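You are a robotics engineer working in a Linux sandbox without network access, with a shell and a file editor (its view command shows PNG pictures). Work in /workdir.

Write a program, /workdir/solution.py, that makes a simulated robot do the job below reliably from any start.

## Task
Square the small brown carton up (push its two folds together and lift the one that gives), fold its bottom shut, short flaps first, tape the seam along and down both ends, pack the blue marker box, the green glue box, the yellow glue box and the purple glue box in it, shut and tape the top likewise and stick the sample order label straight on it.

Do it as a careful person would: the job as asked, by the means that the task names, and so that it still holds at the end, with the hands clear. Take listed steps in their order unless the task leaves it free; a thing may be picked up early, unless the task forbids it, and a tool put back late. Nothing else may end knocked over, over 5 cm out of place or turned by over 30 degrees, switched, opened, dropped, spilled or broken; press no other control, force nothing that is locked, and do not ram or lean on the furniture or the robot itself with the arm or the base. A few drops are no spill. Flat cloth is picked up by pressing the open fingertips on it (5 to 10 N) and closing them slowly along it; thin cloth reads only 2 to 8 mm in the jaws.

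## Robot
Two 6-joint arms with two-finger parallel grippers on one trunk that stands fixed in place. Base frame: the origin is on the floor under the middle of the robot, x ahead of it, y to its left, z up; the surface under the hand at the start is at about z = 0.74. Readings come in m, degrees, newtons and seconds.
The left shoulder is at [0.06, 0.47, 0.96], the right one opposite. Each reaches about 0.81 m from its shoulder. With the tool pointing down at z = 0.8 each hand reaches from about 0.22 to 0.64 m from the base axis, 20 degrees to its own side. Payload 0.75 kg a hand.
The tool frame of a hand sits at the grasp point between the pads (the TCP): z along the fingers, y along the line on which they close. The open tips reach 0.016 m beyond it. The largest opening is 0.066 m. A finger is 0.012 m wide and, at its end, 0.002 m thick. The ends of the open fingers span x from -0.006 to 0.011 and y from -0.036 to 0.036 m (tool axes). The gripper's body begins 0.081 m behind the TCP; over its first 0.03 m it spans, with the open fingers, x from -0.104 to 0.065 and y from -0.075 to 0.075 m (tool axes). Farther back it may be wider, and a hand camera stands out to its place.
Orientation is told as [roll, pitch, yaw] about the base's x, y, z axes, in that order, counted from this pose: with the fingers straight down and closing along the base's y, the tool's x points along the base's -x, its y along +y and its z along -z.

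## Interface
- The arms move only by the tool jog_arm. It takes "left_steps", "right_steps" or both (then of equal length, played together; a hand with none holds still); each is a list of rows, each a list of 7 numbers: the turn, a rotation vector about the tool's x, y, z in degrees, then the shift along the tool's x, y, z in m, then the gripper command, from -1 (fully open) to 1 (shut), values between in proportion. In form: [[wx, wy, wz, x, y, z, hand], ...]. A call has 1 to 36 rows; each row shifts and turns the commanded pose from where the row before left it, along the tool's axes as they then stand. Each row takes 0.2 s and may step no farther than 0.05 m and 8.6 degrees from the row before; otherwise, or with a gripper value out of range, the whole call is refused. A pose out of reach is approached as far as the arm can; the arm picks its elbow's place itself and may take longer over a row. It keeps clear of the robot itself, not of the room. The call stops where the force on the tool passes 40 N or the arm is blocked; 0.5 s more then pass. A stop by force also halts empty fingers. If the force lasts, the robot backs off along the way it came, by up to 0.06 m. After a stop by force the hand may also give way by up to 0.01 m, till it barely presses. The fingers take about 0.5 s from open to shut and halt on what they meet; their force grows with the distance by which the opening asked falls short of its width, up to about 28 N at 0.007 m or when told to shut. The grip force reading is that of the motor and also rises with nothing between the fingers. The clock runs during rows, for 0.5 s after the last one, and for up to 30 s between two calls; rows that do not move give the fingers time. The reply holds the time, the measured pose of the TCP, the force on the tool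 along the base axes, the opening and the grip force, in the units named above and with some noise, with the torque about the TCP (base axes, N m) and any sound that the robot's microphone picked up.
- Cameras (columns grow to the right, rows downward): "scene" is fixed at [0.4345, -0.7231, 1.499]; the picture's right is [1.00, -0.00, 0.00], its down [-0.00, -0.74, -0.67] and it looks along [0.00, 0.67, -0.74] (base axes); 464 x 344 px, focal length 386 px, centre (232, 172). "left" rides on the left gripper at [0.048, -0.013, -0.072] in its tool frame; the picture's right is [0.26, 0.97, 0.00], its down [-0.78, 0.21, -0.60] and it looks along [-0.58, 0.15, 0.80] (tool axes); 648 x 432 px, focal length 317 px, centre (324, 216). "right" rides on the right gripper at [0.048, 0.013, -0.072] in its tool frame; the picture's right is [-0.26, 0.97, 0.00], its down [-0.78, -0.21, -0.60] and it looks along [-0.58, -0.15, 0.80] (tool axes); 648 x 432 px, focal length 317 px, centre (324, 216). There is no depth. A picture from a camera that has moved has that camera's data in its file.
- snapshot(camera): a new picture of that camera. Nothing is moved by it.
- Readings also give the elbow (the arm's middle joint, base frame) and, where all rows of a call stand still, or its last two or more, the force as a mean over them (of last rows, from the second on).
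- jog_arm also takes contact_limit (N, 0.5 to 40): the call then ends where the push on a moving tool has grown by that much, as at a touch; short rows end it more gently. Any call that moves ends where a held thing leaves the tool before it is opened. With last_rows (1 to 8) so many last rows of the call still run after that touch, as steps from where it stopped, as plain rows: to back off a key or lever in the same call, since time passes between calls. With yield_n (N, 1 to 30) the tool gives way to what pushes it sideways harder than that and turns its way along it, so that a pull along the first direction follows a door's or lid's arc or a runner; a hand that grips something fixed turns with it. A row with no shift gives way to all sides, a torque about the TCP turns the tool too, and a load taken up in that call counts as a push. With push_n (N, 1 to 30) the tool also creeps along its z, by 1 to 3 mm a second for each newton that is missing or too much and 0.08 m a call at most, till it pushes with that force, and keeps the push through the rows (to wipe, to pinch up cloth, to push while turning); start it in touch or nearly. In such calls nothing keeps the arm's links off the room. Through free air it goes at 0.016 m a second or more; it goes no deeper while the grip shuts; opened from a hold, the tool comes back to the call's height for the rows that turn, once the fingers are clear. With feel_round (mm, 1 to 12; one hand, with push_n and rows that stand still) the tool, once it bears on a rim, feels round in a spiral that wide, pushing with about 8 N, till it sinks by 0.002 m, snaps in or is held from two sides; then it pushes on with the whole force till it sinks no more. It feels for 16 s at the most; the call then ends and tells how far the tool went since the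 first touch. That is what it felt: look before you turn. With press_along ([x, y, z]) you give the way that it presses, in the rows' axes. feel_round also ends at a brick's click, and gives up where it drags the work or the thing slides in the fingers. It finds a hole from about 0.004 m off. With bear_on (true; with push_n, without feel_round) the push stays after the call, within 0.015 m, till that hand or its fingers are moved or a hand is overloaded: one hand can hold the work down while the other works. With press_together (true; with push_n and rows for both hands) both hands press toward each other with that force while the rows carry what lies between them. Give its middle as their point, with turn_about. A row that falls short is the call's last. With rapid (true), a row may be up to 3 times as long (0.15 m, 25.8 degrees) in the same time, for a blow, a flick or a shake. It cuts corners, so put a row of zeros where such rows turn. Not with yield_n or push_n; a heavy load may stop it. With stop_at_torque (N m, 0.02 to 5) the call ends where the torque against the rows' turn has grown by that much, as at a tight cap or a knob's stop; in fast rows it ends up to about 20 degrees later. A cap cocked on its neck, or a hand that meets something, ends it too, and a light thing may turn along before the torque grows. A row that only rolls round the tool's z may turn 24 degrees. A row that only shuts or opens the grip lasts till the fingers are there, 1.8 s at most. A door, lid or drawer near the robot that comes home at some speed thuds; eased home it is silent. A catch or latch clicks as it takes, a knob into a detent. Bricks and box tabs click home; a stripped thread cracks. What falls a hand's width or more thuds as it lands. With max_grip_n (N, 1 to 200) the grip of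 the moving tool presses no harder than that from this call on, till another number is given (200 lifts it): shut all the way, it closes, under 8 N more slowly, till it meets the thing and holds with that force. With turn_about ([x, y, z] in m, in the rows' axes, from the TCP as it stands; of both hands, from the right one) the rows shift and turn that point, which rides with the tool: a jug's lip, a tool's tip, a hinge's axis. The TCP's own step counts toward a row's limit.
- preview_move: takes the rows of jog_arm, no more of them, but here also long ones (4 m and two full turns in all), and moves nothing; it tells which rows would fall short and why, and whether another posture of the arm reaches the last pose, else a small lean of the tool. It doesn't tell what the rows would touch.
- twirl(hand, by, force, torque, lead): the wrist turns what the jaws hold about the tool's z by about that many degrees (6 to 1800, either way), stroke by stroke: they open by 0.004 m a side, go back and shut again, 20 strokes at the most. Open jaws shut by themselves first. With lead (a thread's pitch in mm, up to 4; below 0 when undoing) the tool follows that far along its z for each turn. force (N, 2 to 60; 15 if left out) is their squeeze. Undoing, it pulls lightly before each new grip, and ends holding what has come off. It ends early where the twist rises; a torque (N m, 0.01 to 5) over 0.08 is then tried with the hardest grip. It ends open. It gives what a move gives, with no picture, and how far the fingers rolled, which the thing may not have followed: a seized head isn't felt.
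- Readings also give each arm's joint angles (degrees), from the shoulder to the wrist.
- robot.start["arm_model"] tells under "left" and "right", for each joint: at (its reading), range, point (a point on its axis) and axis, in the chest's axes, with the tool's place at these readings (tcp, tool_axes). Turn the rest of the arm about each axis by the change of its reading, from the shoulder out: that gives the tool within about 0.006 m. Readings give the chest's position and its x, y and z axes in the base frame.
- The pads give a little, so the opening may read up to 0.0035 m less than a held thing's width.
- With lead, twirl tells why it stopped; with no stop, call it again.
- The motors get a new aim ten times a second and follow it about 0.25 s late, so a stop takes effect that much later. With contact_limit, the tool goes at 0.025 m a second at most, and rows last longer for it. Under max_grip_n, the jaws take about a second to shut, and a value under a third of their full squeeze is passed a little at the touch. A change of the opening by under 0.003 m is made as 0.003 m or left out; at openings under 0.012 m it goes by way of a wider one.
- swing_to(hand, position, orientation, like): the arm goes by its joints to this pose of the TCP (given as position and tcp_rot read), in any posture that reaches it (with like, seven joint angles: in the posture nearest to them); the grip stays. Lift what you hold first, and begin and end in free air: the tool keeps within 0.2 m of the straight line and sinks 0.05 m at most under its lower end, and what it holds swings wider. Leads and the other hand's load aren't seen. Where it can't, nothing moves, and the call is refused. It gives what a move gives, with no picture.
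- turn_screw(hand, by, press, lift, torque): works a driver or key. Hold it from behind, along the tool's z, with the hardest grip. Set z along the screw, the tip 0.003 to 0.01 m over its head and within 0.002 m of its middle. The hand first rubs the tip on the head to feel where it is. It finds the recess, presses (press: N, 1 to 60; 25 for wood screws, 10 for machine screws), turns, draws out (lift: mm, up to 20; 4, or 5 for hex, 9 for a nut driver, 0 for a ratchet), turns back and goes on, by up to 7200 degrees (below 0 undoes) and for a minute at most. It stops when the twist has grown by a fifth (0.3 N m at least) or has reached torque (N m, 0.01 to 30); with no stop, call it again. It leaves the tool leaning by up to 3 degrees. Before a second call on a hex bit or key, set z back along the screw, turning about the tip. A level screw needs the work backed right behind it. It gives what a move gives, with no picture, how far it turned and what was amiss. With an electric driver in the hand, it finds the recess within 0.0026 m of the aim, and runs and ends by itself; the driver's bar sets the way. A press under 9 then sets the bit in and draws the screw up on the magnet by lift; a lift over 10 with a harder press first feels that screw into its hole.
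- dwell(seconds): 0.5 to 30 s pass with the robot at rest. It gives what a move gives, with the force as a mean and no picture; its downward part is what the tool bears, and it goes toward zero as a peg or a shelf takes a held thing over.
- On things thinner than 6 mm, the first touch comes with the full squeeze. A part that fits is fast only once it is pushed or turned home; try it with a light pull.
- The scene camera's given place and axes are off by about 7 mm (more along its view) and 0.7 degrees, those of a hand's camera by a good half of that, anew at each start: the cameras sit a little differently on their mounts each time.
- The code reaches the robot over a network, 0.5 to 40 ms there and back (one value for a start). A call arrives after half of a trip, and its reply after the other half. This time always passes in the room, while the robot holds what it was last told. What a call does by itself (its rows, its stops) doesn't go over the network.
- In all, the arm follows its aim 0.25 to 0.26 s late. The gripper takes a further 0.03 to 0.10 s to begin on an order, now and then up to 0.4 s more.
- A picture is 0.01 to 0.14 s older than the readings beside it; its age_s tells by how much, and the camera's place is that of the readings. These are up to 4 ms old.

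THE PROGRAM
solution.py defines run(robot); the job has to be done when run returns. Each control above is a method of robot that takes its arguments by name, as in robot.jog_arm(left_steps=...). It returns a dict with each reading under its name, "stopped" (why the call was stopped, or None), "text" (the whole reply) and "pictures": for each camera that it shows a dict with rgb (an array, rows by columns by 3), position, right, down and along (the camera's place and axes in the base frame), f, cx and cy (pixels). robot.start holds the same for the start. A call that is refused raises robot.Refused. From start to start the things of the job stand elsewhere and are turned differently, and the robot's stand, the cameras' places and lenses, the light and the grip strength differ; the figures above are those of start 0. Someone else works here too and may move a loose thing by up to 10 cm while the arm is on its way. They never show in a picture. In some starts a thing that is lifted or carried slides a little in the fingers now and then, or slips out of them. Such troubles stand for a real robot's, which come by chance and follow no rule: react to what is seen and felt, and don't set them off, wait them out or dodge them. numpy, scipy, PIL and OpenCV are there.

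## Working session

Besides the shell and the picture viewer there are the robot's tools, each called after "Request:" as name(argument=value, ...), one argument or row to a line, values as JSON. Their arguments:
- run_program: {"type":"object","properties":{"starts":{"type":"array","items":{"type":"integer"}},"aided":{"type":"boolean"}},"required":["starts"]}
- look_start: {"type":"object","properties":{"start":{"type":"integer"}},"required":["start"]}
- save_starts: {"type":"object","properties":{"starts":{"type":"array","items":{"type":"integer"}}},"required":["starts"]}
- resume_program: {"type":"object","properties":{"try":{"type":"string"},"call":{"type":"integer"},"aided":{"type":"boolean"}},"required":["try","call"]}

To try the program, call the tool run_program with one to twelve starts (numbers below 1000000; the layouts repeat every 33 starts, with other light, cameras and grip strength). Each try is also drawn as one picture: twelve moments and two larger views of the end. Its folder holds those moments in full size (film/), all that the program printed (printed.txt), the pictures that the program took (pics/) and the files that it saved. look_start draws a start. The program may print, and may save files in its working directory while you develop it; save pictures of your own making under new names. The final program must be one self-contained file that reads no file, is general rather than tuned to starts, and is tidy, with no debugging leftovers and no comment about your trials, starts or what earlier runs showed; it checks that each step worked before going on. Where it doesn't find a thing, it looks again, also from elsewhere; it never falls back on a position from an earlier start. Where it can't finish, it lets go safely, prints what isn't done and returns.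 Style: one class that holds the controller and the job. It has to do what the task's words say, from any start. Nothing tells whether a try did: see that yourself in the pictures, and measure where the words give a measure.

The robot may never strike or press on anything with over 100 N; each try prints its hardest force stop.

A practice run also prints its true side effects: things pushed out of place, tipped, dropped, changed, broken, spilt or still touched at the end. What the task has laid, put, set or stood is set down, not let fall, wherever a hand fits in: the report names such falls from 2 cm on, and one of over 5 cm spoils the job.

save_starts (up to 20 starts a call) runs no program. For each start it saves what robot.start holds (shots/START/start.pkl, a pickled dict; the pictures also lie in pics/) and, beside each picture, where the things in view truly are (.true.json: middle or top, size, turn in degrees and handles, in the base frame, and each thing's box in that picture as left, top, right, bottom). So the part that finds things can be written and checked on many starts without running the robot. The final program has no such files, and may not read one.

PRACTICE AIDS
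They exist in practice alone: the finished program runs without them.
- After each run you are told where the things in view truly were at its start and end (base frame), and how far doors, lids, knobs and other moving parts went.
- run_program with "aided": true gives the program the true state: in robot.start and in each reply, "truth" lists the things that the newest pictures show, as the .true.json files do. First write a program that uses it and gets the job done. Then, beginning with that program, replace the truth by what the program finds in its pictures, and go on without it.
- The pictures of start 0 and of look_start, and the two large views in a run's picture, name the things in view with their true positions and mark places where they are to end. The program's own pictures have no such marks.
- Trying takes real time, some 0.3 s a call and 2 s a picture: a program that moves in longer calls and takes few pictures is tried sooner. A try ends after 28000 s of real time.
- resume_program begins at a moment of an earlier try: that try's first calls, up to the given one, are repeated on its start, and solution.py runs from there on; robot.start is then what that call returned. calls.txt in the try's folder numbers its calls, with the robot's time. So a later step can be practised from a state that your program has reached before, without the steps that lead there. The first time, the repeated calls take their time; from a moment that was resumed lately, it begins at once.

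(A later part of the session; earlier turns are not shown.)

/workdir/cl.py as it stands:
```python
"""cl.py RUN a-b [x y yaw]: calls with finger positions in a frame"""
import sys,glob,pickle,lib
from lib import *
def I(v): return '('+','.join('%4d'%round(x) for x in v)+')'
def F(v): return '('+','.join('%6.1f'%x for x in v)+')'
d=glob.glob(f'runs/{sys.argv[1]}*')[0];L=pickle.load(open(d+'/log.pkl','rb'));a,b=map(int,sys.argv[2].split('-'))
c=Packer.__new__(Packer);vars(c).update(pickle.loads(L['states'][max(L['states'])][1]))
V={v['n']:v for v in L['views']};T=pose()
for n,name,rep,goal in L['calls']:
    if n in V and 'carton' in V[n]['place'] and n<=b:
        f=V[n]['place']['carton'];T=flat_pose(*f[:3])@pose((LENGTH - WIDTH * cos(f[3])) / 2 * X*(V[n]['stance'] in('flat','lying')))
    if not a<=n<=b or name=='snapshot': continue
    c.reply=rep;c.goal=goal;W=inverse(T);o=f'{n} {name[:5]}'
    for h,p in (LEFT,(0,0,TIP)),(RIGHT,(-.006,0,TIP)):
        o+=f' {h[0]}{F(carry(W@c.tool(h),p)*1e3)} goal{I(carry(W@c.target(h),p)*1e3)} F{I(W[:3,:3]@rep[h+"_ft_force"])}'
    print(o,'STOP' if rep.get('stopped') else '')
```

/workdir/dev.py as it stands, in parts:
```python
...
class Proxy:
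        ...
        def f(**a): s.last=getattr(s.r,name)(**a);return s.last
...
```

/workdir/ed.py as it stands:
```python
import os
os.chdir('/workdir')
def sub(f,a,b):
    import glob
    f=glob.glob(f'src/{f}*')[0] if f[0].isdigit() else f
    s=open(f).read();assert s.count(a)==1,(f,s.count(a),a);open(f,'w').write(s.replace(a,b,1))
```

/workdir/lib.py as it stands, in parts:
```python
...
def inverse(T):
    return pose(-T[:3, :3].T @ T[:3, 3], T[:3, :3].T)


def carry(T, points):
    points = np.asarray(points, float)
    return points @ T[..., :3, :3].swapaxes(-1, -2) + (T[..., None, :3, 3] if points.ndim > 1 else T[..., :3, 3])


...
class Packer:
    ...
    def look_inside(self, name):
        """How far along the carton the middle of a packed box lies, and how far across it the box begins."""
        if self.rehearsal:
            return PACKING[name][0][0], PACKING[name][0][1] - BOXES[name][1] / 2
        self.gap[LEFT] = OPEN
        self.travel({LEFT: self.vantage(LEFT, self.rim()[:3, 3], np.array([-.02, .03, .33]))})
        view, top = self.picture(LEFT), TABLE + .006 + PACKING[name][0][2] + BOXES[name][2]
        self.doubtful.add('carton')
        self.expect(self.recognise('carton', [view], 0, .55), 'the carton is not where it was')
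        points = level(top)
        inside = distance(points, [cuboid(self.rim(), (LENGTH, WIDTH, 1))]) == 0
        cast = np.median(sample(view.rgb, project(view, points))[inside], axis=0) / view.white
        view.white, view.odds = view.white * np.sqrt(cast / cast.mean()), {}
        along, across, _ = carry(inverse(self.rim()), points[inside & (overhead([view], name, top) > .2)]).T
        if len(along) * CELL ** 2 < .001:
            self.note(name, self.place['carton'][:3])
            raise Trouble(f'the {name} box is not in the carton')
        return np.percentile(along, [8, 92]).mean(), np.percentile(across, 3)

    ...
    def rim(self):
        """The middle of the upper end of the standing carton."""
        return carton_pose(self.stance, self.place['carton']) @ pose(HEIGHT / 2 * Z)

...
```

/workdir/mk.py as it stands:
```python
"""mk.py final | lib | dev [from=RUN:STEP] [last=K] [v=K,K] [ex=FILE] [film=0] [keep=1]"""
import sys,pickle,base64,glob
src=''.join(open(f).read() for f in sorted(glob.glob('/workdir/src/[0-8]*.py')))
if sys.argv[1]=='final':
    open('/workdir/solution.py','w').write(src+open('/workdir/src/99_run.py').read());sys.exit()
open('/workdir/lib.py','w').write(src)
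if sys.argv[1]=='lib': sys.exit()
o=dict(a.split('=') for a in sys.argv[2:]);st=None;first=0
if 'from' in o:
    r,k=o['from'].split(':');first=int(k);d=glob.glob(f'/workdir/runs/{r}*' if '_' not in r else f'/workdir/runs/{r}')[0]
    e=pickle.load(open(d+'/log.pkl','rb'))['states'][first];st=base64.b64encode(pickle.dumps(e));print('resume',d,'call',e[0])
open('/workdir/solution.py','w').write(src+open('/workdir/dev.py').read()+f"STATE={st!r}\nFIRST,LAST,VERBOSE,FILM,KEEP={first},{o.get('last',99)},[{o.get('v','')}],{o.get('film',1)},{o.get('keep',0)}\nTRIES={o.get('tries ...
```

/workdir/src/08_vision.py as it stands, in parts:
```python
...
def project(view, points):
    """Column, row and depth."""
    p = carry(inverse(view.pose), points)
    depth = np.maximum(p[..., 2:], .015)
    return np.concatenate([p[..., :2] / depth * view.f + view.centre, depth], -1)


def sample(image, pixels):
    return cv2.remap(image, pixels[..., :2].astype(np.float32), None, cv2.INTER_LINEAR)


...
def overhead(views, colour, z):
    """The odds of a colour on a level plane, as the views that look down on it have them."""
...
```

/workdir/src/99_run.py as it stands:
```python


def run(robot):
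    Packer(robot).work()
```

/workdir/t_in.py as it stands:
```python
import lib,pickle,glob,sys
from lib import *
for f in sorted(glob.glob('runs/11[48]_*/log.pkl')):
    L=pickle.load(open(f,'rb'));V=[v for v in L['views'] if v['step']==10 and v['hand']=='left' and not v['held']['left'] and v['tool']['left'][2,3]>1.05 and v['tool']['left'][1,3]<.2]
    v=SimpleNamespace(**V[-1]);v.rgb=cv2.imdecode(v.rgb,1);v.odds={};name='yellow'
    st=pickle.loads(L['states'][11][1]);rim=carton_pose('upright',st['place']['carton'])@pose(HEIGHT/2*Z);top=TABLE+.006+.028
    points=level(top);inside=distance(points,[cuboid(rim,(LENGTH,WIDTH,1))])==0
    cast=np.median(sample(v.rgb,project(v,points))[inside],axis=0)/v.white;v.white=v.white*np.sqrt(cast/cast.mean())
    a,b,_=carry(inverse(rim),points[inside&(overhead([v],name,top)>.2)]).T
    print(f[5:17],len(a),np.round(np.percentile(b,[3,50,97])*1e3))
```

```bash
cd /workdir && cat src/08_vision.py | sed -n 1,175p; cat >> t_in.py <<'E'
    if 'start200' in f or 'start159' in f:
        m=overhead([v],name,top)*inside;i,j=np.nonzero(inside);c=np.s_[i.min():i.max(),j.min():j.max()]
        im=sample(v.rgb,project(v,points))[c][...,::-1];mk=np.repeat((np.clip(m[c],0,1)*255)[...,None],3,-1)
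        OUT=globals().get('OUT',[])+[cv2.resize(np.hstack([im,mk]).astype('uint8'),(800,400),interpolation=0)]
cv2.imwrite('v/a.png',np.vstack(OUT))
E
python3 t_in.py >/dev/null
```

```text
# ---- Finding shapes in pictures


def white_balance(views):
    """The colour of the brightest of the pale pixels that are not burnt out."""
    pixels = np.vstack([view.rgb[::2, ::2].reshape(-1, 3) for view in views]).astype(float)
    pale = pixels[(pixels.max(1) < 230) & (pixels.min(1) > .72 * pixels.max(1))]
    pale = pale[np.argsort(-pale.min(1))[:len(pixels) // 50]]
    return np.median(pale / pale.mean(1, keepdims=True), axis=0) if len(pale) > 100 else np.ones(3)


def odds(view, colour):
    """A map that is 1 where the picture has the colour, -1 where it has another and 0 where it is grey or hidden."""
    def over(value, least, width):
        return np.clip((value - least) / width + .5, 0, 1)

    if colour not in view.odds:
        rgb = cv2.GaussianBlur((view.rgb / 255 / view.white).astype(np.float32), (0, 0), .6)
        hue, saturation, value = cv2.split(cv2.cvtColor(rgb, cv2.COLOR_RGB2HSV))
        saturation = saturation * value / (value + .03)
        if colour == 'white':
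            view.odds[colour] = 2 * over(-saturation, -.14, .06) * over(value, .55, .2) - 1
        else:
            low, high, least = COLOURS[colour]
            saturation = saturation * (1 + over(value, .79, .16))
            has = over(hue, low, 5) * over(-hue, -high, 5) * over(saturation, least, .1)
            if colour == 'blue':
                has = has * over(saturation * (hue - 180) / 60, .245, .06)
            known = np.maximum(over(saturation, .14, .06), over(value, .65, .1) * (colour == 'brown'))
            view.odds[colour] = has - (1 - has) * known
        for corners in view.fingers:
            cv2.fillConvexPoly(view.odds[colour], cv2.convexHull(np.int32(corners)), 0)
    return view.odds[colour]


def project(view, points):
    """Column, row and depth."""
    p = carry(inverse(view.pose), points)
    depth = np.maximum(p[..., 2:], .015)
    return np.concatenate([p[..., :2] / depth * view.f + view.centre, depth], -1)


def sample(image, pixels):
    return cv2.remap(image, pixels[..., :2].astype(np.float32), None, cv2.INTER_LINEAR)


def finger_outlines(view, tool, gap):
    """Pixels between which the camera's own fingers hide the room."""
    tip, root = (project(view, carry(tool, block((-.8 * x, gap / 2, z), (x, gap / 2 + y, z)) * [[[1, 1, 1]], [[1, -1, 1]]]))[..., :2]
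                 for x, y, z in ((.009, .003, .018), (.024, .022, -.04)))
    return np.hstack([tip, tip + 4 * (root - tip)])


def level(z):
    return np.dstack([GRID, np.full(GRID.shape[:2], z)])


def overhead(views, colour, z):
    """The odds of a colour on a level plane, as the views that look down on it have them."""
    points, total, weight = level(z), 0., .3
    for view in views:
        seen = sample(odds(view, colour), project(view, points)) * np.clip(unit(view.pose[:3, 3] - points)[..., 2], 0, 1) ** 3
        total, weight = total + seen, weight + np.abs(seen)
    return total / weight


def search(views, shape, figures, allowed, count):
    """Some likely figures, with different yaws, of a shape that may be anywhere on the allowed part of the grid."""
    def score(yaw):
        total = 0
        for colour, parts in shape(np.r_[0, 0, yaw, figures[3:]]).items():
            size = int(np.abs(np.array(parts)[..., :2]).max() / CELL) + 5
            inside = np.zeros((2 * size + 1,) * 2, np.uint8)
            for corners in [np.vstack(parts)] if colour == 'brown' else parts:
                cv2.fillConvexPoly(inside, cv2.convexHull(np.int32(corners[:, 1::-1] / CELL + size + .5)), 1)
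            rim = cv2.dilate(inside, np.ones((7, 7))) - inside
            total = total + cv2.filter2D(maps[colour], -1, inside / inside.sum() - rim / rim.sum())
        return np.where(allowed, total, -9)

    maps = {colour: overhead(views, colour, np.mean(parts, axis=(0, 1))[2]) for colour, parts in shape(figures).items()}
    yaws = figures[2] + np.arange(-90, 90, 10)
    scores = np.array([score(yaw) for yaw in yaws])
    for _ in range(count):
        k, i, j = np.unravel_index(scores.argmax(), scores.shape)
        scores[np.abs(yaws - yaws[k]) < 25] = -9
        yield np.r_[GRID[i, j], yaws[k], figures[3:]]


def outline(pixels, size):
    """Points on the outline of projected cuboids, as weights on their corners, and its outward normals there."""
    flat, mask, pieces = pixels.reshape(-1, 3)[:, :2], np.zeros(size, np.uint8), []
    for k, corners in enumerate(np.clip(pixels[..., :2], -3e4, 3e4)):
        a = cv2.convexHull(corners.astype(np.float32), returnPoints=False).ravel()
        cv2.fillConvexPoly(mask, np.int32(corners[a] * 16), 255, shift=4)
        pieces.append(np.c_[a, np.roll(a, -1)] + 8 * k)
    a, b = np.vstack(pieces).T
    counts = np.minimum(norm(flat[b] - flat[a]) / 5 + .7, 200).astype(int)
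    share = (np.arange(counts.sum()) - np.repeat(np.cumsum(counts) - counts, counts) + .5) / np.repeat(counts, counts)
    a, b = np.repeat(a, counts), np.repeat(b, counts)
    weights = np.eye(len(flat))[a] * (1 - share[:, None]) + np.eye(len(flat))[b] * share[:, None]
    points, normals = weights @ flat, unit(flat[b] - flat[a])[:, ::-1] * [1, -1]
    keep = ((points > 3) & (points < np.array(size[::-1]) - 4)).all(1)
    keep[keep] = mask[tuple(np.int32(points[keep] + 2 * normals[keep] + .5).T[::-1])] == 0
    return weights[keep], normals[keep]


def fit(views, shape, figures, spread, reach=.03):
    """Figures under which a shape's outline lies on the edges of its colours, the share of it that does, and how much."""
    prior, figures, steps = figures, np.array(figures, float), np.arange(-13, 14)
    for reach in np.r_[np.geomspace(reach, .005, 7), .005, .005]:
        shapes = [shape(figures + e) for e in np.vstack([0 * figures, np.diag(spread) / 100])]
        H, g = np.eye(len(figures)), (prior - figures) / spread
        right = wrong = 0
        for view, colour in product(views, shapes[0]):
            pixels = project(view, np.array([s[colour] for s in shapes]))
            weights, normals = outline(pixels[0], view.rgb.shape[:2])
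            if not len(weights):
                continue
            pixels = weights @ pixels.reshape(len(shapes), -1, 3)
            points, scale = pixels[0, :, :2], 1 / (weights @ (view.f / project(view, np.vstack(shapes[0][colour]))[:, 2]))
            pitch = np.maximum(1, reach / scale / 10)
            profile = sample(odds(view, colour), points[:, None] + (pitch[:, None] * steps)[..., None] * normals[:, None])
            windows = np.lib.stride_tricks.sliding_window_view(profile, 7, axis=1)
            inner, outer = windows[..., :3].mean(-1), -windows[..., 4:].mean(-1)
            best = np.arange(len(points)), (np.minimum(np.minimum(inner, outer), .8) - .02 * np.abs(steps[3:-3])).argmax(1)
            miss = (steps[3:-3][best[1]] + windows[best][:, 2:5].sum(1) / 2) * pitch * scale
            edge, noise = np.minimum(inner, outer)[best] > .4, .0007 + scale
            weight = edge / (noise ** 2 + reach ** 2 / 16 + miss ** 2) / 6
            J = np.sum((pixels[1:, :, :2] - points) * normals, -1) * scale * 100
            H, g = H + J * weight @ J.T, g + J @ (weight * miss)
            on = edge & (np.abs(miss) < .001 + 1.5 * noise)
            right, wrong = right + on.sum(), wrong + np.sum(~on & ((inner[:, 8] < -.5) | (outer[:, 12] < -.5)))
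        figures = figures + np.linalg.solve(H, g) * spread
    return SimpleNamespace(figures=figures, share=right / (right + wrong + 1), count=right, wrong=wrong,
                           doubt=np.sqrt(np.diag(np.linalg.inv(H))) * spread)


def levelling(views, things):
    """The small motion of the whole picture of the room that puts things, given as shape and figures, on the table."""
    def raised(shape, f):
        return {colour: np.array(parts) + f[3] * Z for colour, parts in shape(f[:3]).items()}

    fits = [fit(views, partial(raised, shape), np.r_[figures, 0], np.array([.05, .05, 20, .01]), .015) for shape, figures in things]
    x, y, _, z = np.array([f.figures for f in fits]).T
    doubt = np.array([.0008 + f.doubt[3] for f in fits])
    height, along, across = np.linalg.lstsq(np.vstack([np.c_[np.ones(len(x)), x - .45, y] / doubt[:, None], np.diag([0, 200, 100])]),
                                            np.r_[z / doubt, 0, 0, 0], rcond=None)[0]
    return turned(pose(-height * Z), np.degrees([-across, along, 0]), np.array([.45, 0, TABLE]))


def correction(view, shapes):
    """The small motion of a camera that brings known shapes into their places in its picture."""
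    def moved(f):
        T = view.pose @ inverse(screw(f)) @ inverse(view.pose)
        return {colour: carry(T, parts) for shape in shapes for colour, parts in shape.items()}

    return screw(fit([view], moved, np.zeros(6), np.array([.007, .007, .012, .7, .7, .7]), .025).figures)


def table_top(views):
    """A block over that part of the table which holds the things."""
    seen = overhead(views, 'table', TABLE) > .2
    x, y = GRID[:, 0, 0], GRID[0, :, 1]
    near = x[np.argmax(seen[:, np.abs(y + .02) < .57].mean(1) > .2)]
    across = y[seen[(x > near) & (x < .7)].mean(0) > .25]
    return block([near, across.min(initial=-.5), 0], [.8, across.max(initial=.4), 1])
```

View /workdir/v/a.png

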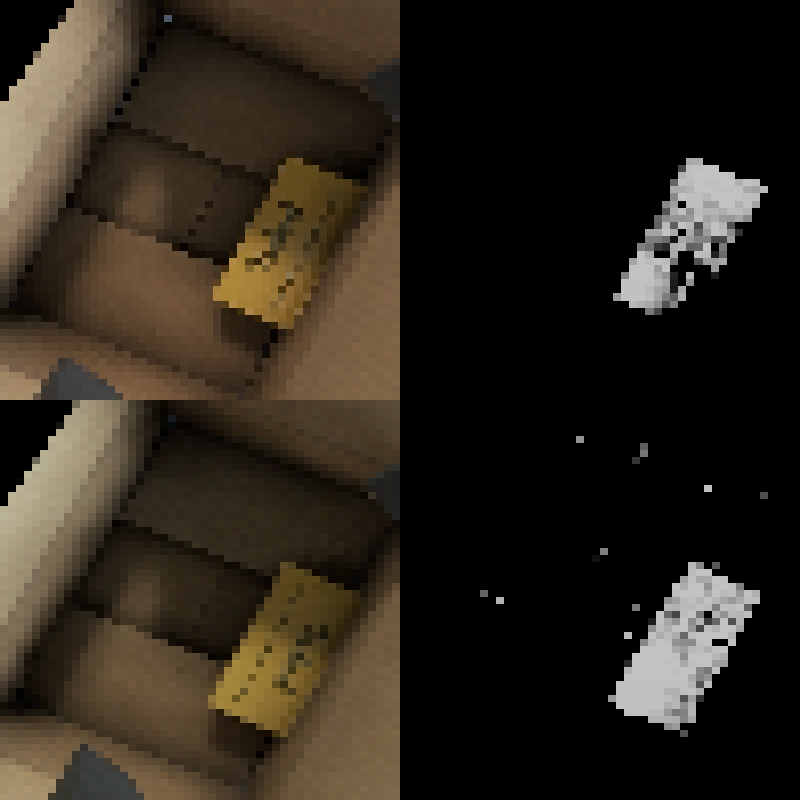

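```bash
cd /workdir && python3 - <<'E'
from ed import *
sub('40','''        along, across, _ = carry(inverse(self.rim()), points[inside & (overhead([view], name, top) > .2)]).T
''','''        seen = cv2.medianBlur(np.float32(overhead([view], name, top)), 3) > .2
        along, across, _ = carry(inverse(self.rim()), points[inside & seen]).T
''')
sub('t_in.py',"(overhead([v],name,top)>.2)","(cv2.medianBlur(np.float32(overhead([v],name,top)),3)>.2)")
sub('t_in.py',"runs/11[48]_*","runs/1[01][0-9]_*")
sub('t_in.py',"    v=SimpleNamespace(**V[-1])","    if not V or 11 not in L['states']: continue\n    v=SimpleNamespace(**V[-1])")
sub('t_in.py',"np.round(np.percentile(b,[3,50,97])*1e3))","np.round(np.percentile(b,[3,50,97])*1e3),round(np.percentile(a,[8,92]).mean()*1e3),[l.strip()[7:40] for l in open(f[:-7]+'out.txt') if 'inside y' in l][-1:])")
E
python3 mk.py lib; python3 t_in.py 2>&1 | tail -40
```

```text
101_start121 153 [33. 55. 78.] 4 ['y=4 y(1,59,24,0,1)']
101_start122 225 [35. 59. 83.] 7 ['y=8 y(4,58,30,0,2)']
101_start124 169 [35. 55. 83.] -1 ['y=-2 y(0,58,29,0,1)']
Traceback (most recent call last):
  File "/workdir/t_in.py", line 4, in <module>
    L=pickle.load(open(f,'rb'));V=[v for v in L['views'] if v['step']==10 and v['hand']=='left' and not v['held']['left'] and v['tool']['left'][2,3]>1.05 and v['tool']['left'][1,3]<.2]
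                                                            ~^^^^^^^^
TypeError: 'bool' object is not subscriptable
```

```bash
cd /workdir && sed -i "s/if v\['step'\]==10 and/if v['step']==10 and isinstance(v['held'],dict) and/" t_in.py && python3 t_in.py 2>&1 | tail -32; python3 mk.py dev tries=6
```

```text
101_start121 153 [33. 55. 78.] 4 ['y=4 y(1,59,24,0,1)']
101_start122 225 [35. 59. 83.] 7 ['y=8 y(4,58,30,0,2)']
101_start124 169 [35. 55. 83.] -1 ['y=-2 y(0,58,29,0,1)']
Traceback (most recent call last):
  File "/workdir/t_in.py", line 4, in <module>
    L=pickle.load(open(f,'rb'));V=[v for v in L['views'] if v['step']==10 and isinstance(v['held'],dict) and v['hand']=='left' and not v['held']['left'] and v['tool']['left'][2,3]>1.05 and v['tool']['left'][1,3]<.2]
                                                            ~^^^^^^^^
TypeError: 'bool' object is not subscriptable
```

```bash
cd /workdir && sed -i "s/for v in L\['views'\] if v\['step'\]==10/for v in L['views'] if isinstance(v,dict) and v['step']==10/" t_in.py && python3 t_in.py 2>&1 | tail -32
```

```text
101_start121 153 [33. 55. 78.] 4 ['y=4 y(1,59,24,0,1)']
101_start122 225 [35. 59. 83.] 7 ['y=8 y(4,58,30,0,2)']
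101_start124 169 [35. 55. 83.] -1 ['y=-2 y(0,58,29,0,1)']
106_start127 168 [35. 56. 83.] 3 ['y=3 y(-3,58,30,0,4)']
106_start128 216 [20. 45. 70.] -7 ['y=-7 y(-24,48,21,11,3)']
106_start130 202 [35. 56. 82.] -4 ['y=-5 y(-4,59,29,0,1)']
109_start128 213 [36. 59. 83.] 1 ['y=1 y(-1,58,28,0,1)']
110_start109 169 [39. 60. 83.] 3 ['y=3 y(3,59,29,0,4)']
110_start112 207 [35. 59. 83.] 6 ['y=6 y(2,58,24,0,1)']
110_start114 232 [34. 58. 83.] 4 ['y=4 y(1,58,30,0,3)']
110_start117 226 [35. 59. 83.] 4 ['y=5 y(1,59,24,0,1)']
112_start117 235 [32. 57. 82.] 1 ['y=1 y(-2,59,27,0,3)']
112_start118 229 [34. 58. 82.] 6 ['y=6 y(1,58,30,0,3)']
112_start126 232 [35. 59. 83.] 4 ['y=3 y(1,58,25,0,1)']
114_start119 236 [34. 59. 84.] -1 ['y=-2 y(-4,59,25,0,0)']
114_start131 226 [35. 59. 83.] 6 ['y=6 y(2,59,23,0,0)']
114_start137 210 [35. 58. 81.] 3 ['y=2 y(0,58,23,0,0)']
114_start159 181 [34. 53. 79.] -1 ['y=-2 y(-2,58,26,0,0)']
118_start200 230 [34. 58. 82.] 7 ['y=5 y(4,59,32,0,3)']
118_start204 236 [34. 59. 84.] 2 ['y=1 y(0,58,26,0,0)']
118_start205 220 [36. 60. 83.] 3 ['y=2 y(0,58,26,0,0)']
118_start207 205 [36. 59. 83.] 3 ['y=3 y(-1,58,24,0,0)']
```

Request:
run_program(
  starts=[210,212,214,216],
  aided=true,
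)

```text
start 210: the program ran to its end; ended at 1004 s after 537 calls; force stops 0; side effects: none; picture: runs/119_start210/film.png
truly, at the start (base frame, m): small brown carton middle [0.48, 0.025, 0.742], turned -90.0 degrees; blue marker box middle [0.478, 0.425, 0.76], turned -148.0 degrees; small brown carton inside top [0.435, 0.025, 0.828], turned -90.0 degrees; green glue box middle [0.656, 0.23, 0.761], turned -87.0 degrees; yellow glue box middle [0.472, 0.227, 0.754], turned -110.0 degrees; purple glue box middle [0.334, 0.335, 0.754], turned -61.0 degrees; sample order label middle [0.575, -0.36, 0.815], turned -90.0 degrees; small brown carton back bottom flap middle [0.386, -0.145, 0.752], turned to 0.0 degrees (shut 90.0, open 0.0); small brown carton back wall middle [0.48, -0.145, 0.752], turned to 178.0 degrees (shut 90.0, open 0.0); small brown carton front bottom flap middle [0.386, 0.025, 0.742], turned to 0.0 degrees (shut 90.0, open 0.0); small brown carton left bottom flap middle [0.39, 0.06, 0.749], turned to 0.0 degrees (shut 90.0, open 0.0); small brown carton left wall middle [0.48, 0.06, 0.749], turned to 2.0 degrees (shut 90.0, open 0.0); small brown carton back top flap middle [0.574, -0.145, 0.752], turned to 0.0 degrees (shut 90.0, open 0.0); small brown carton front top flap middle [0.574, 0.025, 0.742], turned to 0.0 degrees (shut 90.0, open 0.0); small brown carton left top flap middle [0.57, 0.06, 0.749], turned to 0.0 degrees (shut 90.0, open 0.0); label feeder middle [0.601, -0.36, 0.777], turned -90.0 degrees
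truly, at the end (base frame, m): small brown carton middle [0.359, -0.133, 0.792], turned 160.0 degrees; sample order label middle [0.374, -0.087, 0.845], turned -110.0 degrees; blue tape gun middle [0.497, -0.498, 0.769], turned 9.0 degrees; label feeder middle [0.601, -0.36, 0.777], turned -90.0 degrees; small brown carton front top flap middle [0.374, -0.092, 0.843], turned to 90.6 degrees (shut 90.0, open 0.0)
truly, parts that move: small brown carton back bottom flap turns from 90 (shut) to 0 (open) degrees: 0 at the start, 0 to 90.6 on the way, 90.1 at the end; small brown carton back wall turns from 90 (shut) to 0 (open) degrees: 178 at the start, 47 to 178 on the way, 92.2 at the end; small brown carton front bottom flap turns from 90 (shut) to 0 (open) degrees: 0 at the start, -0.5 to 90.6 on the way, 90.2 at the end; small brown carton left bottom flap turns from 90 (shut) to 0 (open) degrees: 0 at the start, 0 to 172 on the way, 89.9 at the end; small brown carton left wall turns from 90 (shut) to 0 (open) degrees: 2 at the start, 2 to 133 on the way, 87.8 at the end; small brown carton back top flap turns from 90 (shut) to 0 (open) degrees: 0 at the start, -40 to 90.5 on the way, 90.4 at the end; small brown carton front top flap turns from 90 (shut) to 0 (open) degrees: 0 at the start, -39.4 to 90.6 on the way, 90.6 at the end; small brown carton left top flap turns from 90 (shut) to 0 (open) degrees: 0 at the start, -41.9 to 172 on the way, 103.9 at the end

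start 212: the program ran to its end; ended at 1132 s after 608 calls; force stops 0; side effects: none; picture: runs/119_start212/film.png
truly, at the start (base frame, m): blue marker box middle [0.543, 0.085, 0.76], turned 76.0 degrees; small brown carton inside top [0.295, -0.053, 0.828], turned -99.0 degrees; green glue box middle [0.322, 0.299, 0.761], turned -16.0 degrees; yellow glue box middle [0.313, 0.15, 0.754], turned 157.0 degrees; purple glue box middle [0.527, 0.339, 0.754], turned -82.0 degrees; sample order label middle [0.503, -0.378, 0.815], turned -84.0 degrees; small brown carton back wall middle [0.313, -0.228, 0.752], turned to 178.0 degrees (shut 90.0, open 0.0); small brown carton left wall middle [0.344, -0.025, 0.749], turned to 2.0 degrees (shut 90.0, open 0.0); small brown carton back top flap middle [0.406, -0.242, 0.752], turned to 0.0 degrees (shut 90.0, open 0.0); small brown carton front top flap middle [0.432, -0.074, 0.742], turned to 0.0 degrees (shut 90.0, open 0.0); small brown carton back bottom flap middle [0.22, -0.213, 0.752], turned to 0.0 degrees (shut 90.0, open 0.0); small brown carton right wall middle [0.308, -0.263, 0.745], turned to 2.0 degrees (shut 90.0, open 0.0); small brown carton front bottom flap middle [0.246, -0.045, 0.742], turned to 0.0 degrees (shut 90.0, open 0.0); small brown carton left top flap middle [0.433, -0.039, 0.749], turned to 0.0 degrees (shut 90.0, open 0.0); small brown carton left bottom flap middle [0.255, -0.011, 0.749], turned to 0.0 degrees (shut 90.0, open 0.0); small brown carton right top flap middle [0.397, -0.276, 0.745], turned to -0.0 degrees (shut 90.0, open 0.0)
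truly, at the end (base frame, m): small brown carton middle [0.351, -0.128, 0.792], turned 159.0 degrees; sample order label middle [0.366, -0.087, 0.845], turned -110.0 degrees; label feeder middle [0.529, -0.376, 0.777], turned -84.0 degrees; blue tape gun middle [0.422, -0.576, 0.769], turned 15.0 degrees; small brown carton front top flap middle [0.367, -0.088, 0.843], turned to 90.6 degrees (shut 90.0, open 0.0)
truly, parts that move: small brown carton back wall turns from 90 (shut) to 0 (open) degrees: 178 at the start, 46.2 to 178 on the way, 92.2 at the end; small brown carton left wall turns from 90 (shut) to 0 (open) degrees: 2 at the start, 2 to 133.8 on the way, 87.8 at the end; small brown carton back top flap turns from 90 (shut) to 0 (open) degrees: 0 at the start, -39.6 to 90.6 on the way, 90.5 at the end; small brown carton front top flap turns from 90 (shut) to 0 (open) degrees: 0 at the start, -39.3 to 90.6 on the way, 90.6 at the end; small brown carton back bottom flap turns from 90 (shut) to 0 (open) degrees: 0 at the start, -0.6 to 90.7 on the way, 90.2 at the end; small brown carton right wall turns from 90 (shut) to 0 (open) degrees: 2 at the start, 2 to 133.8 on the way, 87.8 at the end; small brown carton front bottom flap turns from 90 (shut) to 0 (open) degrees: 0 at the start, -1.1 to 90.7 on the way, 90.2 at the end; small brown carton left top flap turns from 90 (shut) to 0 (open) degrees: 0 at the start, -39.3 to 172 on the way, 103.8 at the end

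start 214: the program ran to its end; ended at 1021 s after 548 calls; force stops 0; side effects: none; picture: runs/119_start214/film.png
truly, at the start (base frame, m): small brown carton middle [0.385, 0.013, 0.742], turned -86.0 degrees; blue marker box middle [0.513, 0.247, 0.76], turned -163.0 degrees; small brown carton inside top [0.341, 0.009, 0.828], turned -86.0 degrees; green glue box middle [0.459, 0.397, 0.761], turned 104.0 degrees; yellow glue box middle [0.355, 0.188, 0.754], turned 1.0 degrees; purple glue box middle [0.254, 0.352, 0.754], turned 68.0 degrees; sample order label middle [0.447, -0.393, 0.815], turned -77.0 degrees; small brown carton front bottom flap middle [0.292, 0.006, 0.742], turned to 0.0 degrees (shut 90.0, open 0.0); small brown carton left bottom flap middle [0.293, 0.041, 0.749], turned to 0.0 degrees (shut 90.0, open 0.0); small brown carton back bottom flap middle [0.304, -0.164, 0.752], turned to 0.0 degrees (shut 90.0, open 0.0); small brown carton left wall middle [0.383, 0.048, 0.749], turned to 2.0 degrees (shut 90.0, open 0.0); small brown carton back wall middle [0.398, -0.157, 0.752], turned to 178.0 degrees (shut 90.0, open 0.0); small brown carton left top flap middle [0.473, 0.054, 0.749], turned to 0.0 degrees (shut 90.0, open 0.0); small brown carton front top flap middle [0.479, 0.02, 0.742], turned to 0.0 degrees (shut 90.0, open 0.0); small brown carton back top flap middle [0.492, -0.15, 0.752], turned to 0.0 degrees (shut 90.0, open 0.0)
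truly, at the end (base frame, m): small brown carton middle [0.345, -0.136, 0.792], turned 159.0 degrees; sample order label middle [0.361, -0.091, 0.844], turned -110.0 degrees; label feeder middle [0.472, -0.387, 0.777], turned -77.0 degrees; blue tape gun middle [0.399, -0.572, 0.769], turned 20.0 degrees; small brown carton front top flap middle [0.36, -0.095, 0.842], turned to 90.9 degrees (shut 90.0, open 0.0)
truly, parts that move: small brown carton front bottom flap turns from 90 (shut) to 0 (open) degrees: 0 at the start, -0.3 to 90.9 on the way, 90.2 at the end; small brown carton left bottom flap turns from 90 (shut) to 0 (open) degrees: 0 at the start, -0.7 to 172 on the way, 89.9 at the end; small brown carton back bottom flap turns from 90 (shut) to 0 (open) degrees: 0 at the start, 0 to 90.9 on the way, 90.2 at the end; small brown carton left wall turns from 90 (shut) to 0 (open) degrees: 2 at the start, 2 to 133.8 on the way, 89.2 at the end; small brown carton back wall turns from 90 (shut) to 0 (open) degrees: 178 at the start, 46.2 to 178 on the way, 90.8 at the end; small brown carton left top flap turns from 90 (shut) to 0 (open) degrees: 0 at the start, -39.3 to 172 on the way, 103.7 at the end; small brown carton front top flap turns from 90 (shut) to 0 (open) degrees: 0 at the start, -40.5 to 90.9 on the way, 90.9 at the end; small brown carton back top flap turns from 90 (shut) to 0 (open) degrees: 0 at the start, -41.4 to 90.9 on the way, 90.8 at the end

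start 216: the program ran to its end; ended at 1110 s after 593 calls; force stops 0; side effects: none; picture: runs/119_start216/film.png
truly, at the start (base frame, m): blue marker box middle [0.487, 0.144, 0.76], turned -14.0 degrees; small brown carton inside top [0.415, -0.074, 0.828], turned -108.0 degrees; green glue box middle [0.5, 0.256, 0.761], turned 5.0 degrees; yellow glue box middle [0.329, 0.15, 0.754], turned -118.0 degrees; purple glue box middle [0.327, 0.3, 0.754], turned 59.0 degrees; sample order label middle [0.59, -0.379, 0.815], turned -125.0 degrees; small brown carton front bottom flap middle [0.369, -0.059, 0.742], turned to 0.0 degrees (shut 90.0, open 0.0); small brown carton left bottom flap middle [0.383, -0.026, 0.749], turned to 0.0 degrees (shut 90.0, open 0.0); small brown carton back bottom flap middle [0.317, -0.22, 0.752], turned to 0.0 degrees (shut 90.0, open 0.0); small brown carton right bottom flap middle [0.31, -0.255, 0.745], turned to -0.0 degrees (shut 90.0, open 0.0); small brown carton left wall middle [0.469, -0.054, 0.749], turned to 2.0 degrees (shut 90.0, open 0.0); small brown carton back wall middle [0.406, -0.249, 0.752], turned to 178.0 degrees (shut 90.0, open 0.0); small brown carton right wall middle [0.395, -0.283, 0.745], turned to 2.0 degrees (shut 90.0, open 0.0); small brown carton left top flap middle [0.554, -0.081, 0.749], turned to 0.0 degrees (shut 90.0, open 0.0); small brown carton front top flap middle [0.547, -0.116, 0.742], turned to 0.0 degrees (shut 90.0, open 0.0); small brown carton back top flap middle [0.495, -0.278, 0.752], turned to 0.0 degrees (shut 90.0, open 0.0)
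truly, at the end (base frame, m): small brown carton middle [0.352, -0.137, 0.792], turned 159.0 degrees; sample order label middle [0.367, -0.093, 0.845], turned -110.0 degrees; small brown carton front top flap middle [0.367, -0.097, 0.843], turned to 90.6 degrees (shut 90.0, open 0.0); label feeder middle [0.612, -0.394, 0.777], turned -125.0 degrees
truly, parts that move: small brown carton front bottom flap turns from 90 (shut) to 0 (open) degrees: 0 at the start, 0 to 90.6 on the way, 90.2 at the end; small brown carton left bottom flap turns from 90 (shut) to 0 (open) degrees: 0 at the start, -0.4 to 172 on the way, 89.9 at the end; small brown carton back bottom flap turns from 90 (shut) to 0 (open) degrees: 0 at the start, 0 to 90.6 on the way, 90.2 at the end; small brown carton right bottom flap turns from 90 (shut) to 0 (open) degrees: -0 at the start, -0.7 to 172 on the way, 89.8 at the end; small brown carton left wall turns from 90 (shut) to 0 (open) degrees: 2 at the start, 2 to 133.2 on the way, 87.8 at the end; small brown carton back wall turns from 90 (shut) to 0 (open) degrees: 178 at the start, 46.8 to 178 on the way, 92.2 at the end; small brown carton right wall turns from 90 (shut) to 0 (open) degrees: 2 at the start, 2 to 133.2 on the way, 87.8 at the end; small brown carton left top flap turns from 90 (shut) to 0 (open) degrees: 0 at the start, -39.9 to 172 on the way, 103.9 at the end
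```

```bash
cd /workdir && cat > sm.sh <<'E'
#!/bin/bash
# sm.sh RUN : troubles, insides and sounds of each start
for d in runs/$1_*; do echo "--- $d $(tail -1 $d/out.txt)"; grep -E "Trying|STOP|SHORT|Not done|Error|inside|do stroke|tight" $d/out.txt | cut -c1-${2:-120}; done
E
chmod +x sm.sh; ./sm.sh 119
```

```text
--- runs/119_start210 time 1004.1 calls 537
  tight left 8
  tight right 6
  do stroke [20] [0, 0]
  inside y=7,20 y(2,44,30,1,2)
  inside y=7,35 y(3,58,30,0,2)
  inside p=46,-80 y(4,58,27,0,5) p(44,-30,22,-89,1)
  inside p=47,-80 y(3,59,24,0,2) p(47,-29,22,-89,1) g(-12,-25,25,-89,0)
  inside p=38,-80 y(4,59,23,0,1) p(34,-29,21,-88,0) g(-14,-25,25,-88,0)
  inside g=-12,-70 y(4,59,23,0,1) p(34,-29,21,-88,0) g(-14,-25,25,-88,0)
  inside b=-8,-77 y(4,59,22,0,0) p(34,-29,21,-88,0) g(-14,-25,25,-88,0) b(-8,-13,66,-89,0)
  do stroke [20] [0, 0]
--- runs/119_start212 time 1131.6 calls 608
  tight right 11
  do stroke [20] [0, 0]
  inside y=7,19 y(4,41,30,2,4)
  inside y=10,35 y(7,59,30,0,4)
  inside y=2,34 y(-1,58,30,-1,4)
  inside p=48,-78 y(0,58,27,-1,5) p(46,-26,22,-88,1)
SHORT 386 ["left hand out of reach, approached as far as the arm can: row 14 (row 14: the arm can't take that pose from 
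  inside p=49,-78 y(-1,58,26,-1,3) p(47,-26,22,-88,1) g(-12,-30,25,-90,0)
  inside p=37,-78 y(0,58,24,-1,2) p(34,-27,22,-88,0) g(-14,-30,25,-88,0)
  inside g=-13,-75 y(0,58,24,-1,2) p(34,-27,22,-88,0) g(-14,-30,25,-88,0)
Trying to pack the blue box: the blue is not where it was
  inside b=-15,-70 y(0,58,24,-1,2) p(34,-27,22,-88,0) g(-14,-30,25,-88,0) b(-15,-6,66,89,0)
  inside b=-11,-72 y(-1,58,23,-1,2) p(34,-27,21,-88,0) g(-14,-30,25,-88,0) b(-12,-6,66,-90,0)
  do stroke [20] [0, 0]
--- runs/119_start214 time 1021.4 calls 548
  tight right 10
  do stroke [20] [0, 0]
  inside y=7,22 y(2,45,26,0,0)
  inside y=6,35 y(1,58,26,0,0)
  inside p=47,-79 y(1,58,23,0,1) p(46,-28,22,-88,1)
  inside p=46,-79 y(1,58,22,0,1) p(46,-28,21,-88,0) g(-12,-30,25,-90,0)
  inside p=35,-77 y(1,58,22,0,0) p(34,-27,21,-89,0) g(-14,-29,25,-89,0)
  inside g=-16,-75 y(1,58,22,0,0) p(34,-27,21,-89,0) g(-14,-29,25,-89,0)
  inside b=-8,-77 y(1,58,22,0,0) p(34,-27,21,-89,0) g(-14,-29,25,-89,0) b(-8,-14,66,-90,0)
  do stroke [20] [0, 0]
--- runs/119_start216 time 1109.7 calls 593
STOP 199 stopped in row 6 (right hand): the held thing left the tool; the commanded pose is now the measured one
Trying to tape the bottom: stopped in row 6 (right hand): the held thing left the tool; the commanded pose is now the me
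  do stroke [20] [0, 0]
  inside y=5,21 y(0,44,23,1,0)
  inside y=5,35 y(1,58,22,0,0)
  inside p=45,-79 y(1,59,22,0,0) p(44,-28,21,-89,0)
  inside p=47,-80 y(1,59,21,0,0) p(46,-29,21,-90,0) g(-13,-27,25,-89,0)
  inside p=40,-80 y(0,59,21,0,0) p(35,-28,21,-89,0) g(-13,-28,25,-89,0)
  inside p=38,-78 y(2,59,21,0,0) p(34,-28,21,-88,0) g(-14,-28,25,-88,0)
  inside g=-14,-73 y(2,59,21,0,0) p(34,-28,21,-88,0) g(-14,-28,25,-88,0)
  inside b=-11,-75 y(2,59,21,0,0) p(34,-28,21,-88,0) g(-14,-28,25,-88,0) b(-12,-11,66,-90,0)
  do stroke [20] [0, 0]
```

View /workdir/runs/119_start216/film.png

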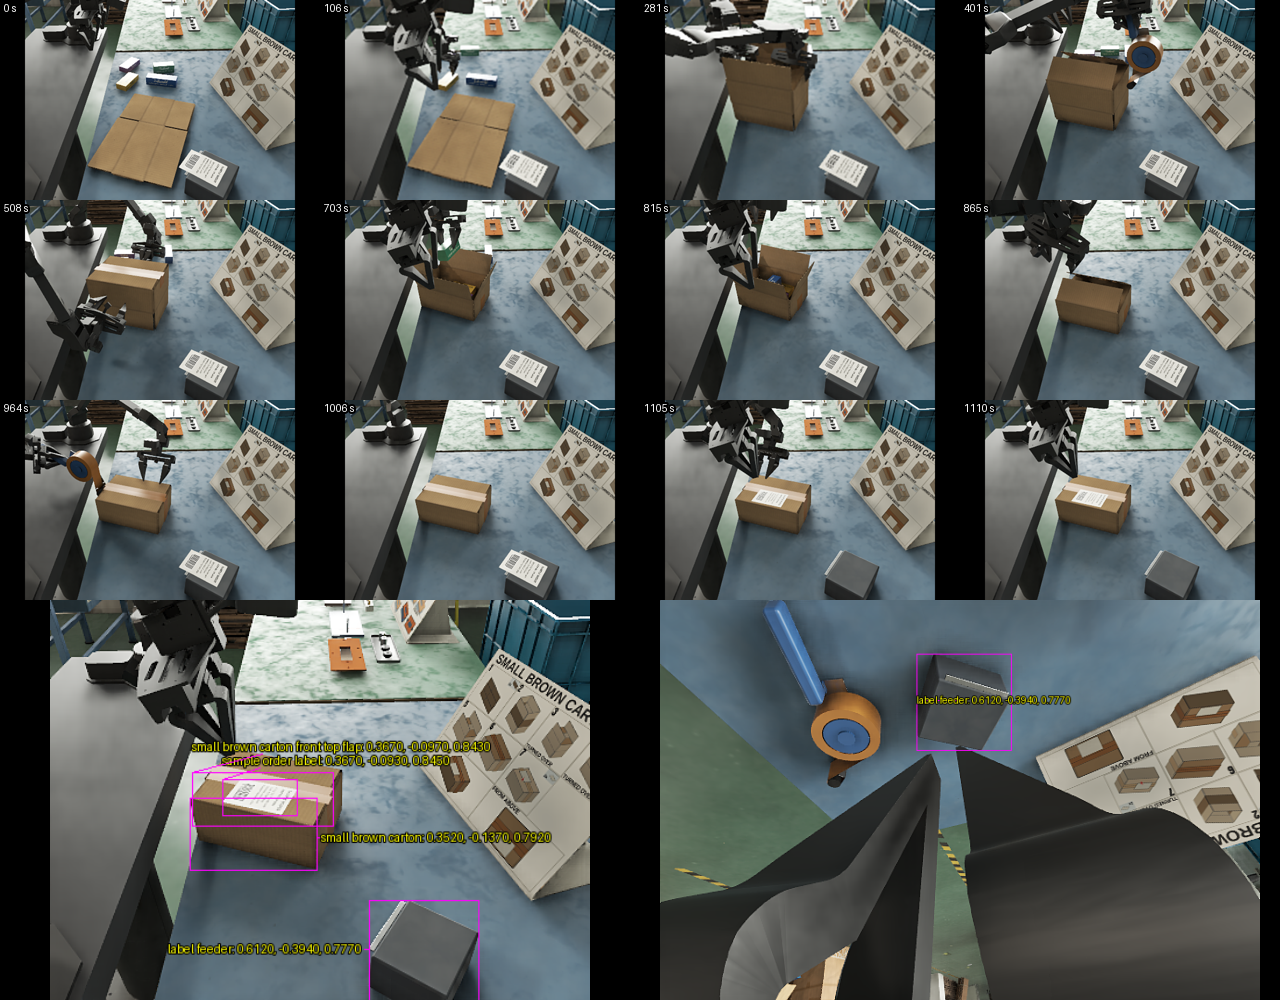

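```bash
cd /workdir && grep -E "^== 6" -A12 runs/119_start216/out.txt | cut -c1-150; python3 cl.py 119_start216 195-201; python3 cl.py 118_start207 203-209; grep -h -B4 "left the tool" runs/1[01]?_*/out.txt | grep -E "do action|STOP" | cut -c1-100; grep -h -A1 -E "^== (6|16) " runs/11[0-9]_*/out.txt | grep "do action" | sort | uniq -c
```

```text
== 6 tape the bottom n189 t311
  do action [50, 0] [0]
  conf 193 gun (-1,2,4) 245 78
  conf 195 gun (0,2,4) 225 95
STOP 199 stopped in row 6 (right hand): the held thing left the tool; the commanded pose is now the measured one
Trying to tape the bottom: stopped in row 6 (right hand): the held thing left the tool; the commanded pose is now the measured one
  see 212 gun  (561,-588,-10) moved(-9,8,2) err(8,5,0) 0.77 176 0.76 178 upended 5
  do action [50, 0] [0]
  conf 216 gun (0,-1,-1) 228 71
  conf 218 gun (1,0,-1) 214 86
  do show_gun [20] [0]
  inspect 229 (2,0,-2,1,2,0) 0.76 212 true roller(-4,-3,0) centre(-4,0,0)
  do stroke [20] [0, 0]
196 jog_a l(-114.1, 429.7, 389.1) goal(-112, 427, 386) F(   3,   1,   2) r( 310.2,-485.1,   9.4) goal( 312,-485,  11) F(  -3,   1,   4) 
197 jog_a l(-114.2, 429.8, 389.1) goal(-112, 427, 386) F(   3,   0,   0) r( 311.8,-486.3,  10.4) goal( 312,-485,  11) F(  -2,  -1,  -4) 
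198 jog_a l(-114.3, 429.9, 389.2) goal(-112, 427, 386) F(   2,   0,   0) r( 312.4,-486.6,  11.0) goal( 312,-485,  11) F(   0,   1,   1) 
199 jog_a l(-114.5, 430.0, 389.3) goal(-114, 430, 389) F(   2,   0,   1) r( 315.5,-487.1,  70.9) goal( 316,-487,  71) F(  -1,  -1,   0) STOP
200 jog_a l(-114.4, 429.9, 389.0) goal(-114, 430, 389) F(   1,   0,   2) r( 315.6,-487.1,  71.1) goal( 316,-487,  71) F(   0,  -1,   0) 
201 jog_a l(-114.5, 429.9, 388.9) goal(-114, 430, 389) F(   1,   0,   1) r( 314.8,-486.9,  70.4) goal( 316,-487,  71) F(   2,   1,   2) 
203 jog_a l(-121.8, 428.4, 384.9) goal(-121, 426, 384) F(   4,   0,   2) r( 114.3,-411.7,  48.0) goal( 113,-411,  49) F(   0,  -1,   1) 
205 jog_a l(-121.9, 428.6, 384.9) goal(-121, 426, 384) F(   3,   0,   1) r( 113.8,-411.4,   9.6) goal( 113,-411,   9) F(  -1,   0,   3) 
206 jog_a l(-122.1, 428.6, 385.0) goal(-121, 426, 384) F(   3,   0,   2) r( 115.1,-411.9,   9.2) goal( 113,-411,   9) F(  -4,  -1,   5) 
207 jog_a l(-122.3, 428.6, 385.1) goal(-122, 428, 384) F(   3,   1,   1) r( 116.1,-412.1,  83.0) goal( 116,-412,  83) F(   1,   0,  -3) STOP
208 jog_a l(-122.2, 428.6, 385.3) goal(-122, 428, 384) F(  -3,   1,  -2) r( 116.5,-411.7,  83.3) goal( 116,-412,  83) F(   0,  -1,   1) 
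209 jog_a l(-122.3, 428.2, 385.5) goal(-122, 428, 384) F(  -1,  -1,  -2) r( 116.6,-412.3,  83.1) goal( 116,-412,  83) F(   1,   0,   1) 
  do action [50, 0] [0]
STOP 167 stopped in row 8 (right hand): the held thing left the tool; the commanded pose is now the 
STOP 75 stopped in row 4 (left hand): the held thing left the tool; the commanded pose is now the me
STOP 340 stopped in row 4 (left hand): the held thing left the tool; the commanded pose is now the m
  do action [28, 9] [0]
STOP 207 stopped in row 8 (right hand): the held thing left the tool; the commanded pose is now the 
  do action [50, 0] [0]
STOP 199 stopped in row 6 (right hand): the held thing left the tool; the commanded pose is now the 
      1   do action [14, 9] [0]
      1   do action [22, -9] [0]
      1   do action [28, 0] [0]
      2   do action [28, 9] [0]
      1   do action [34, -9] [0]
     28   do action [50, 0] [0]
      3   do action [50, 9] [0]
```

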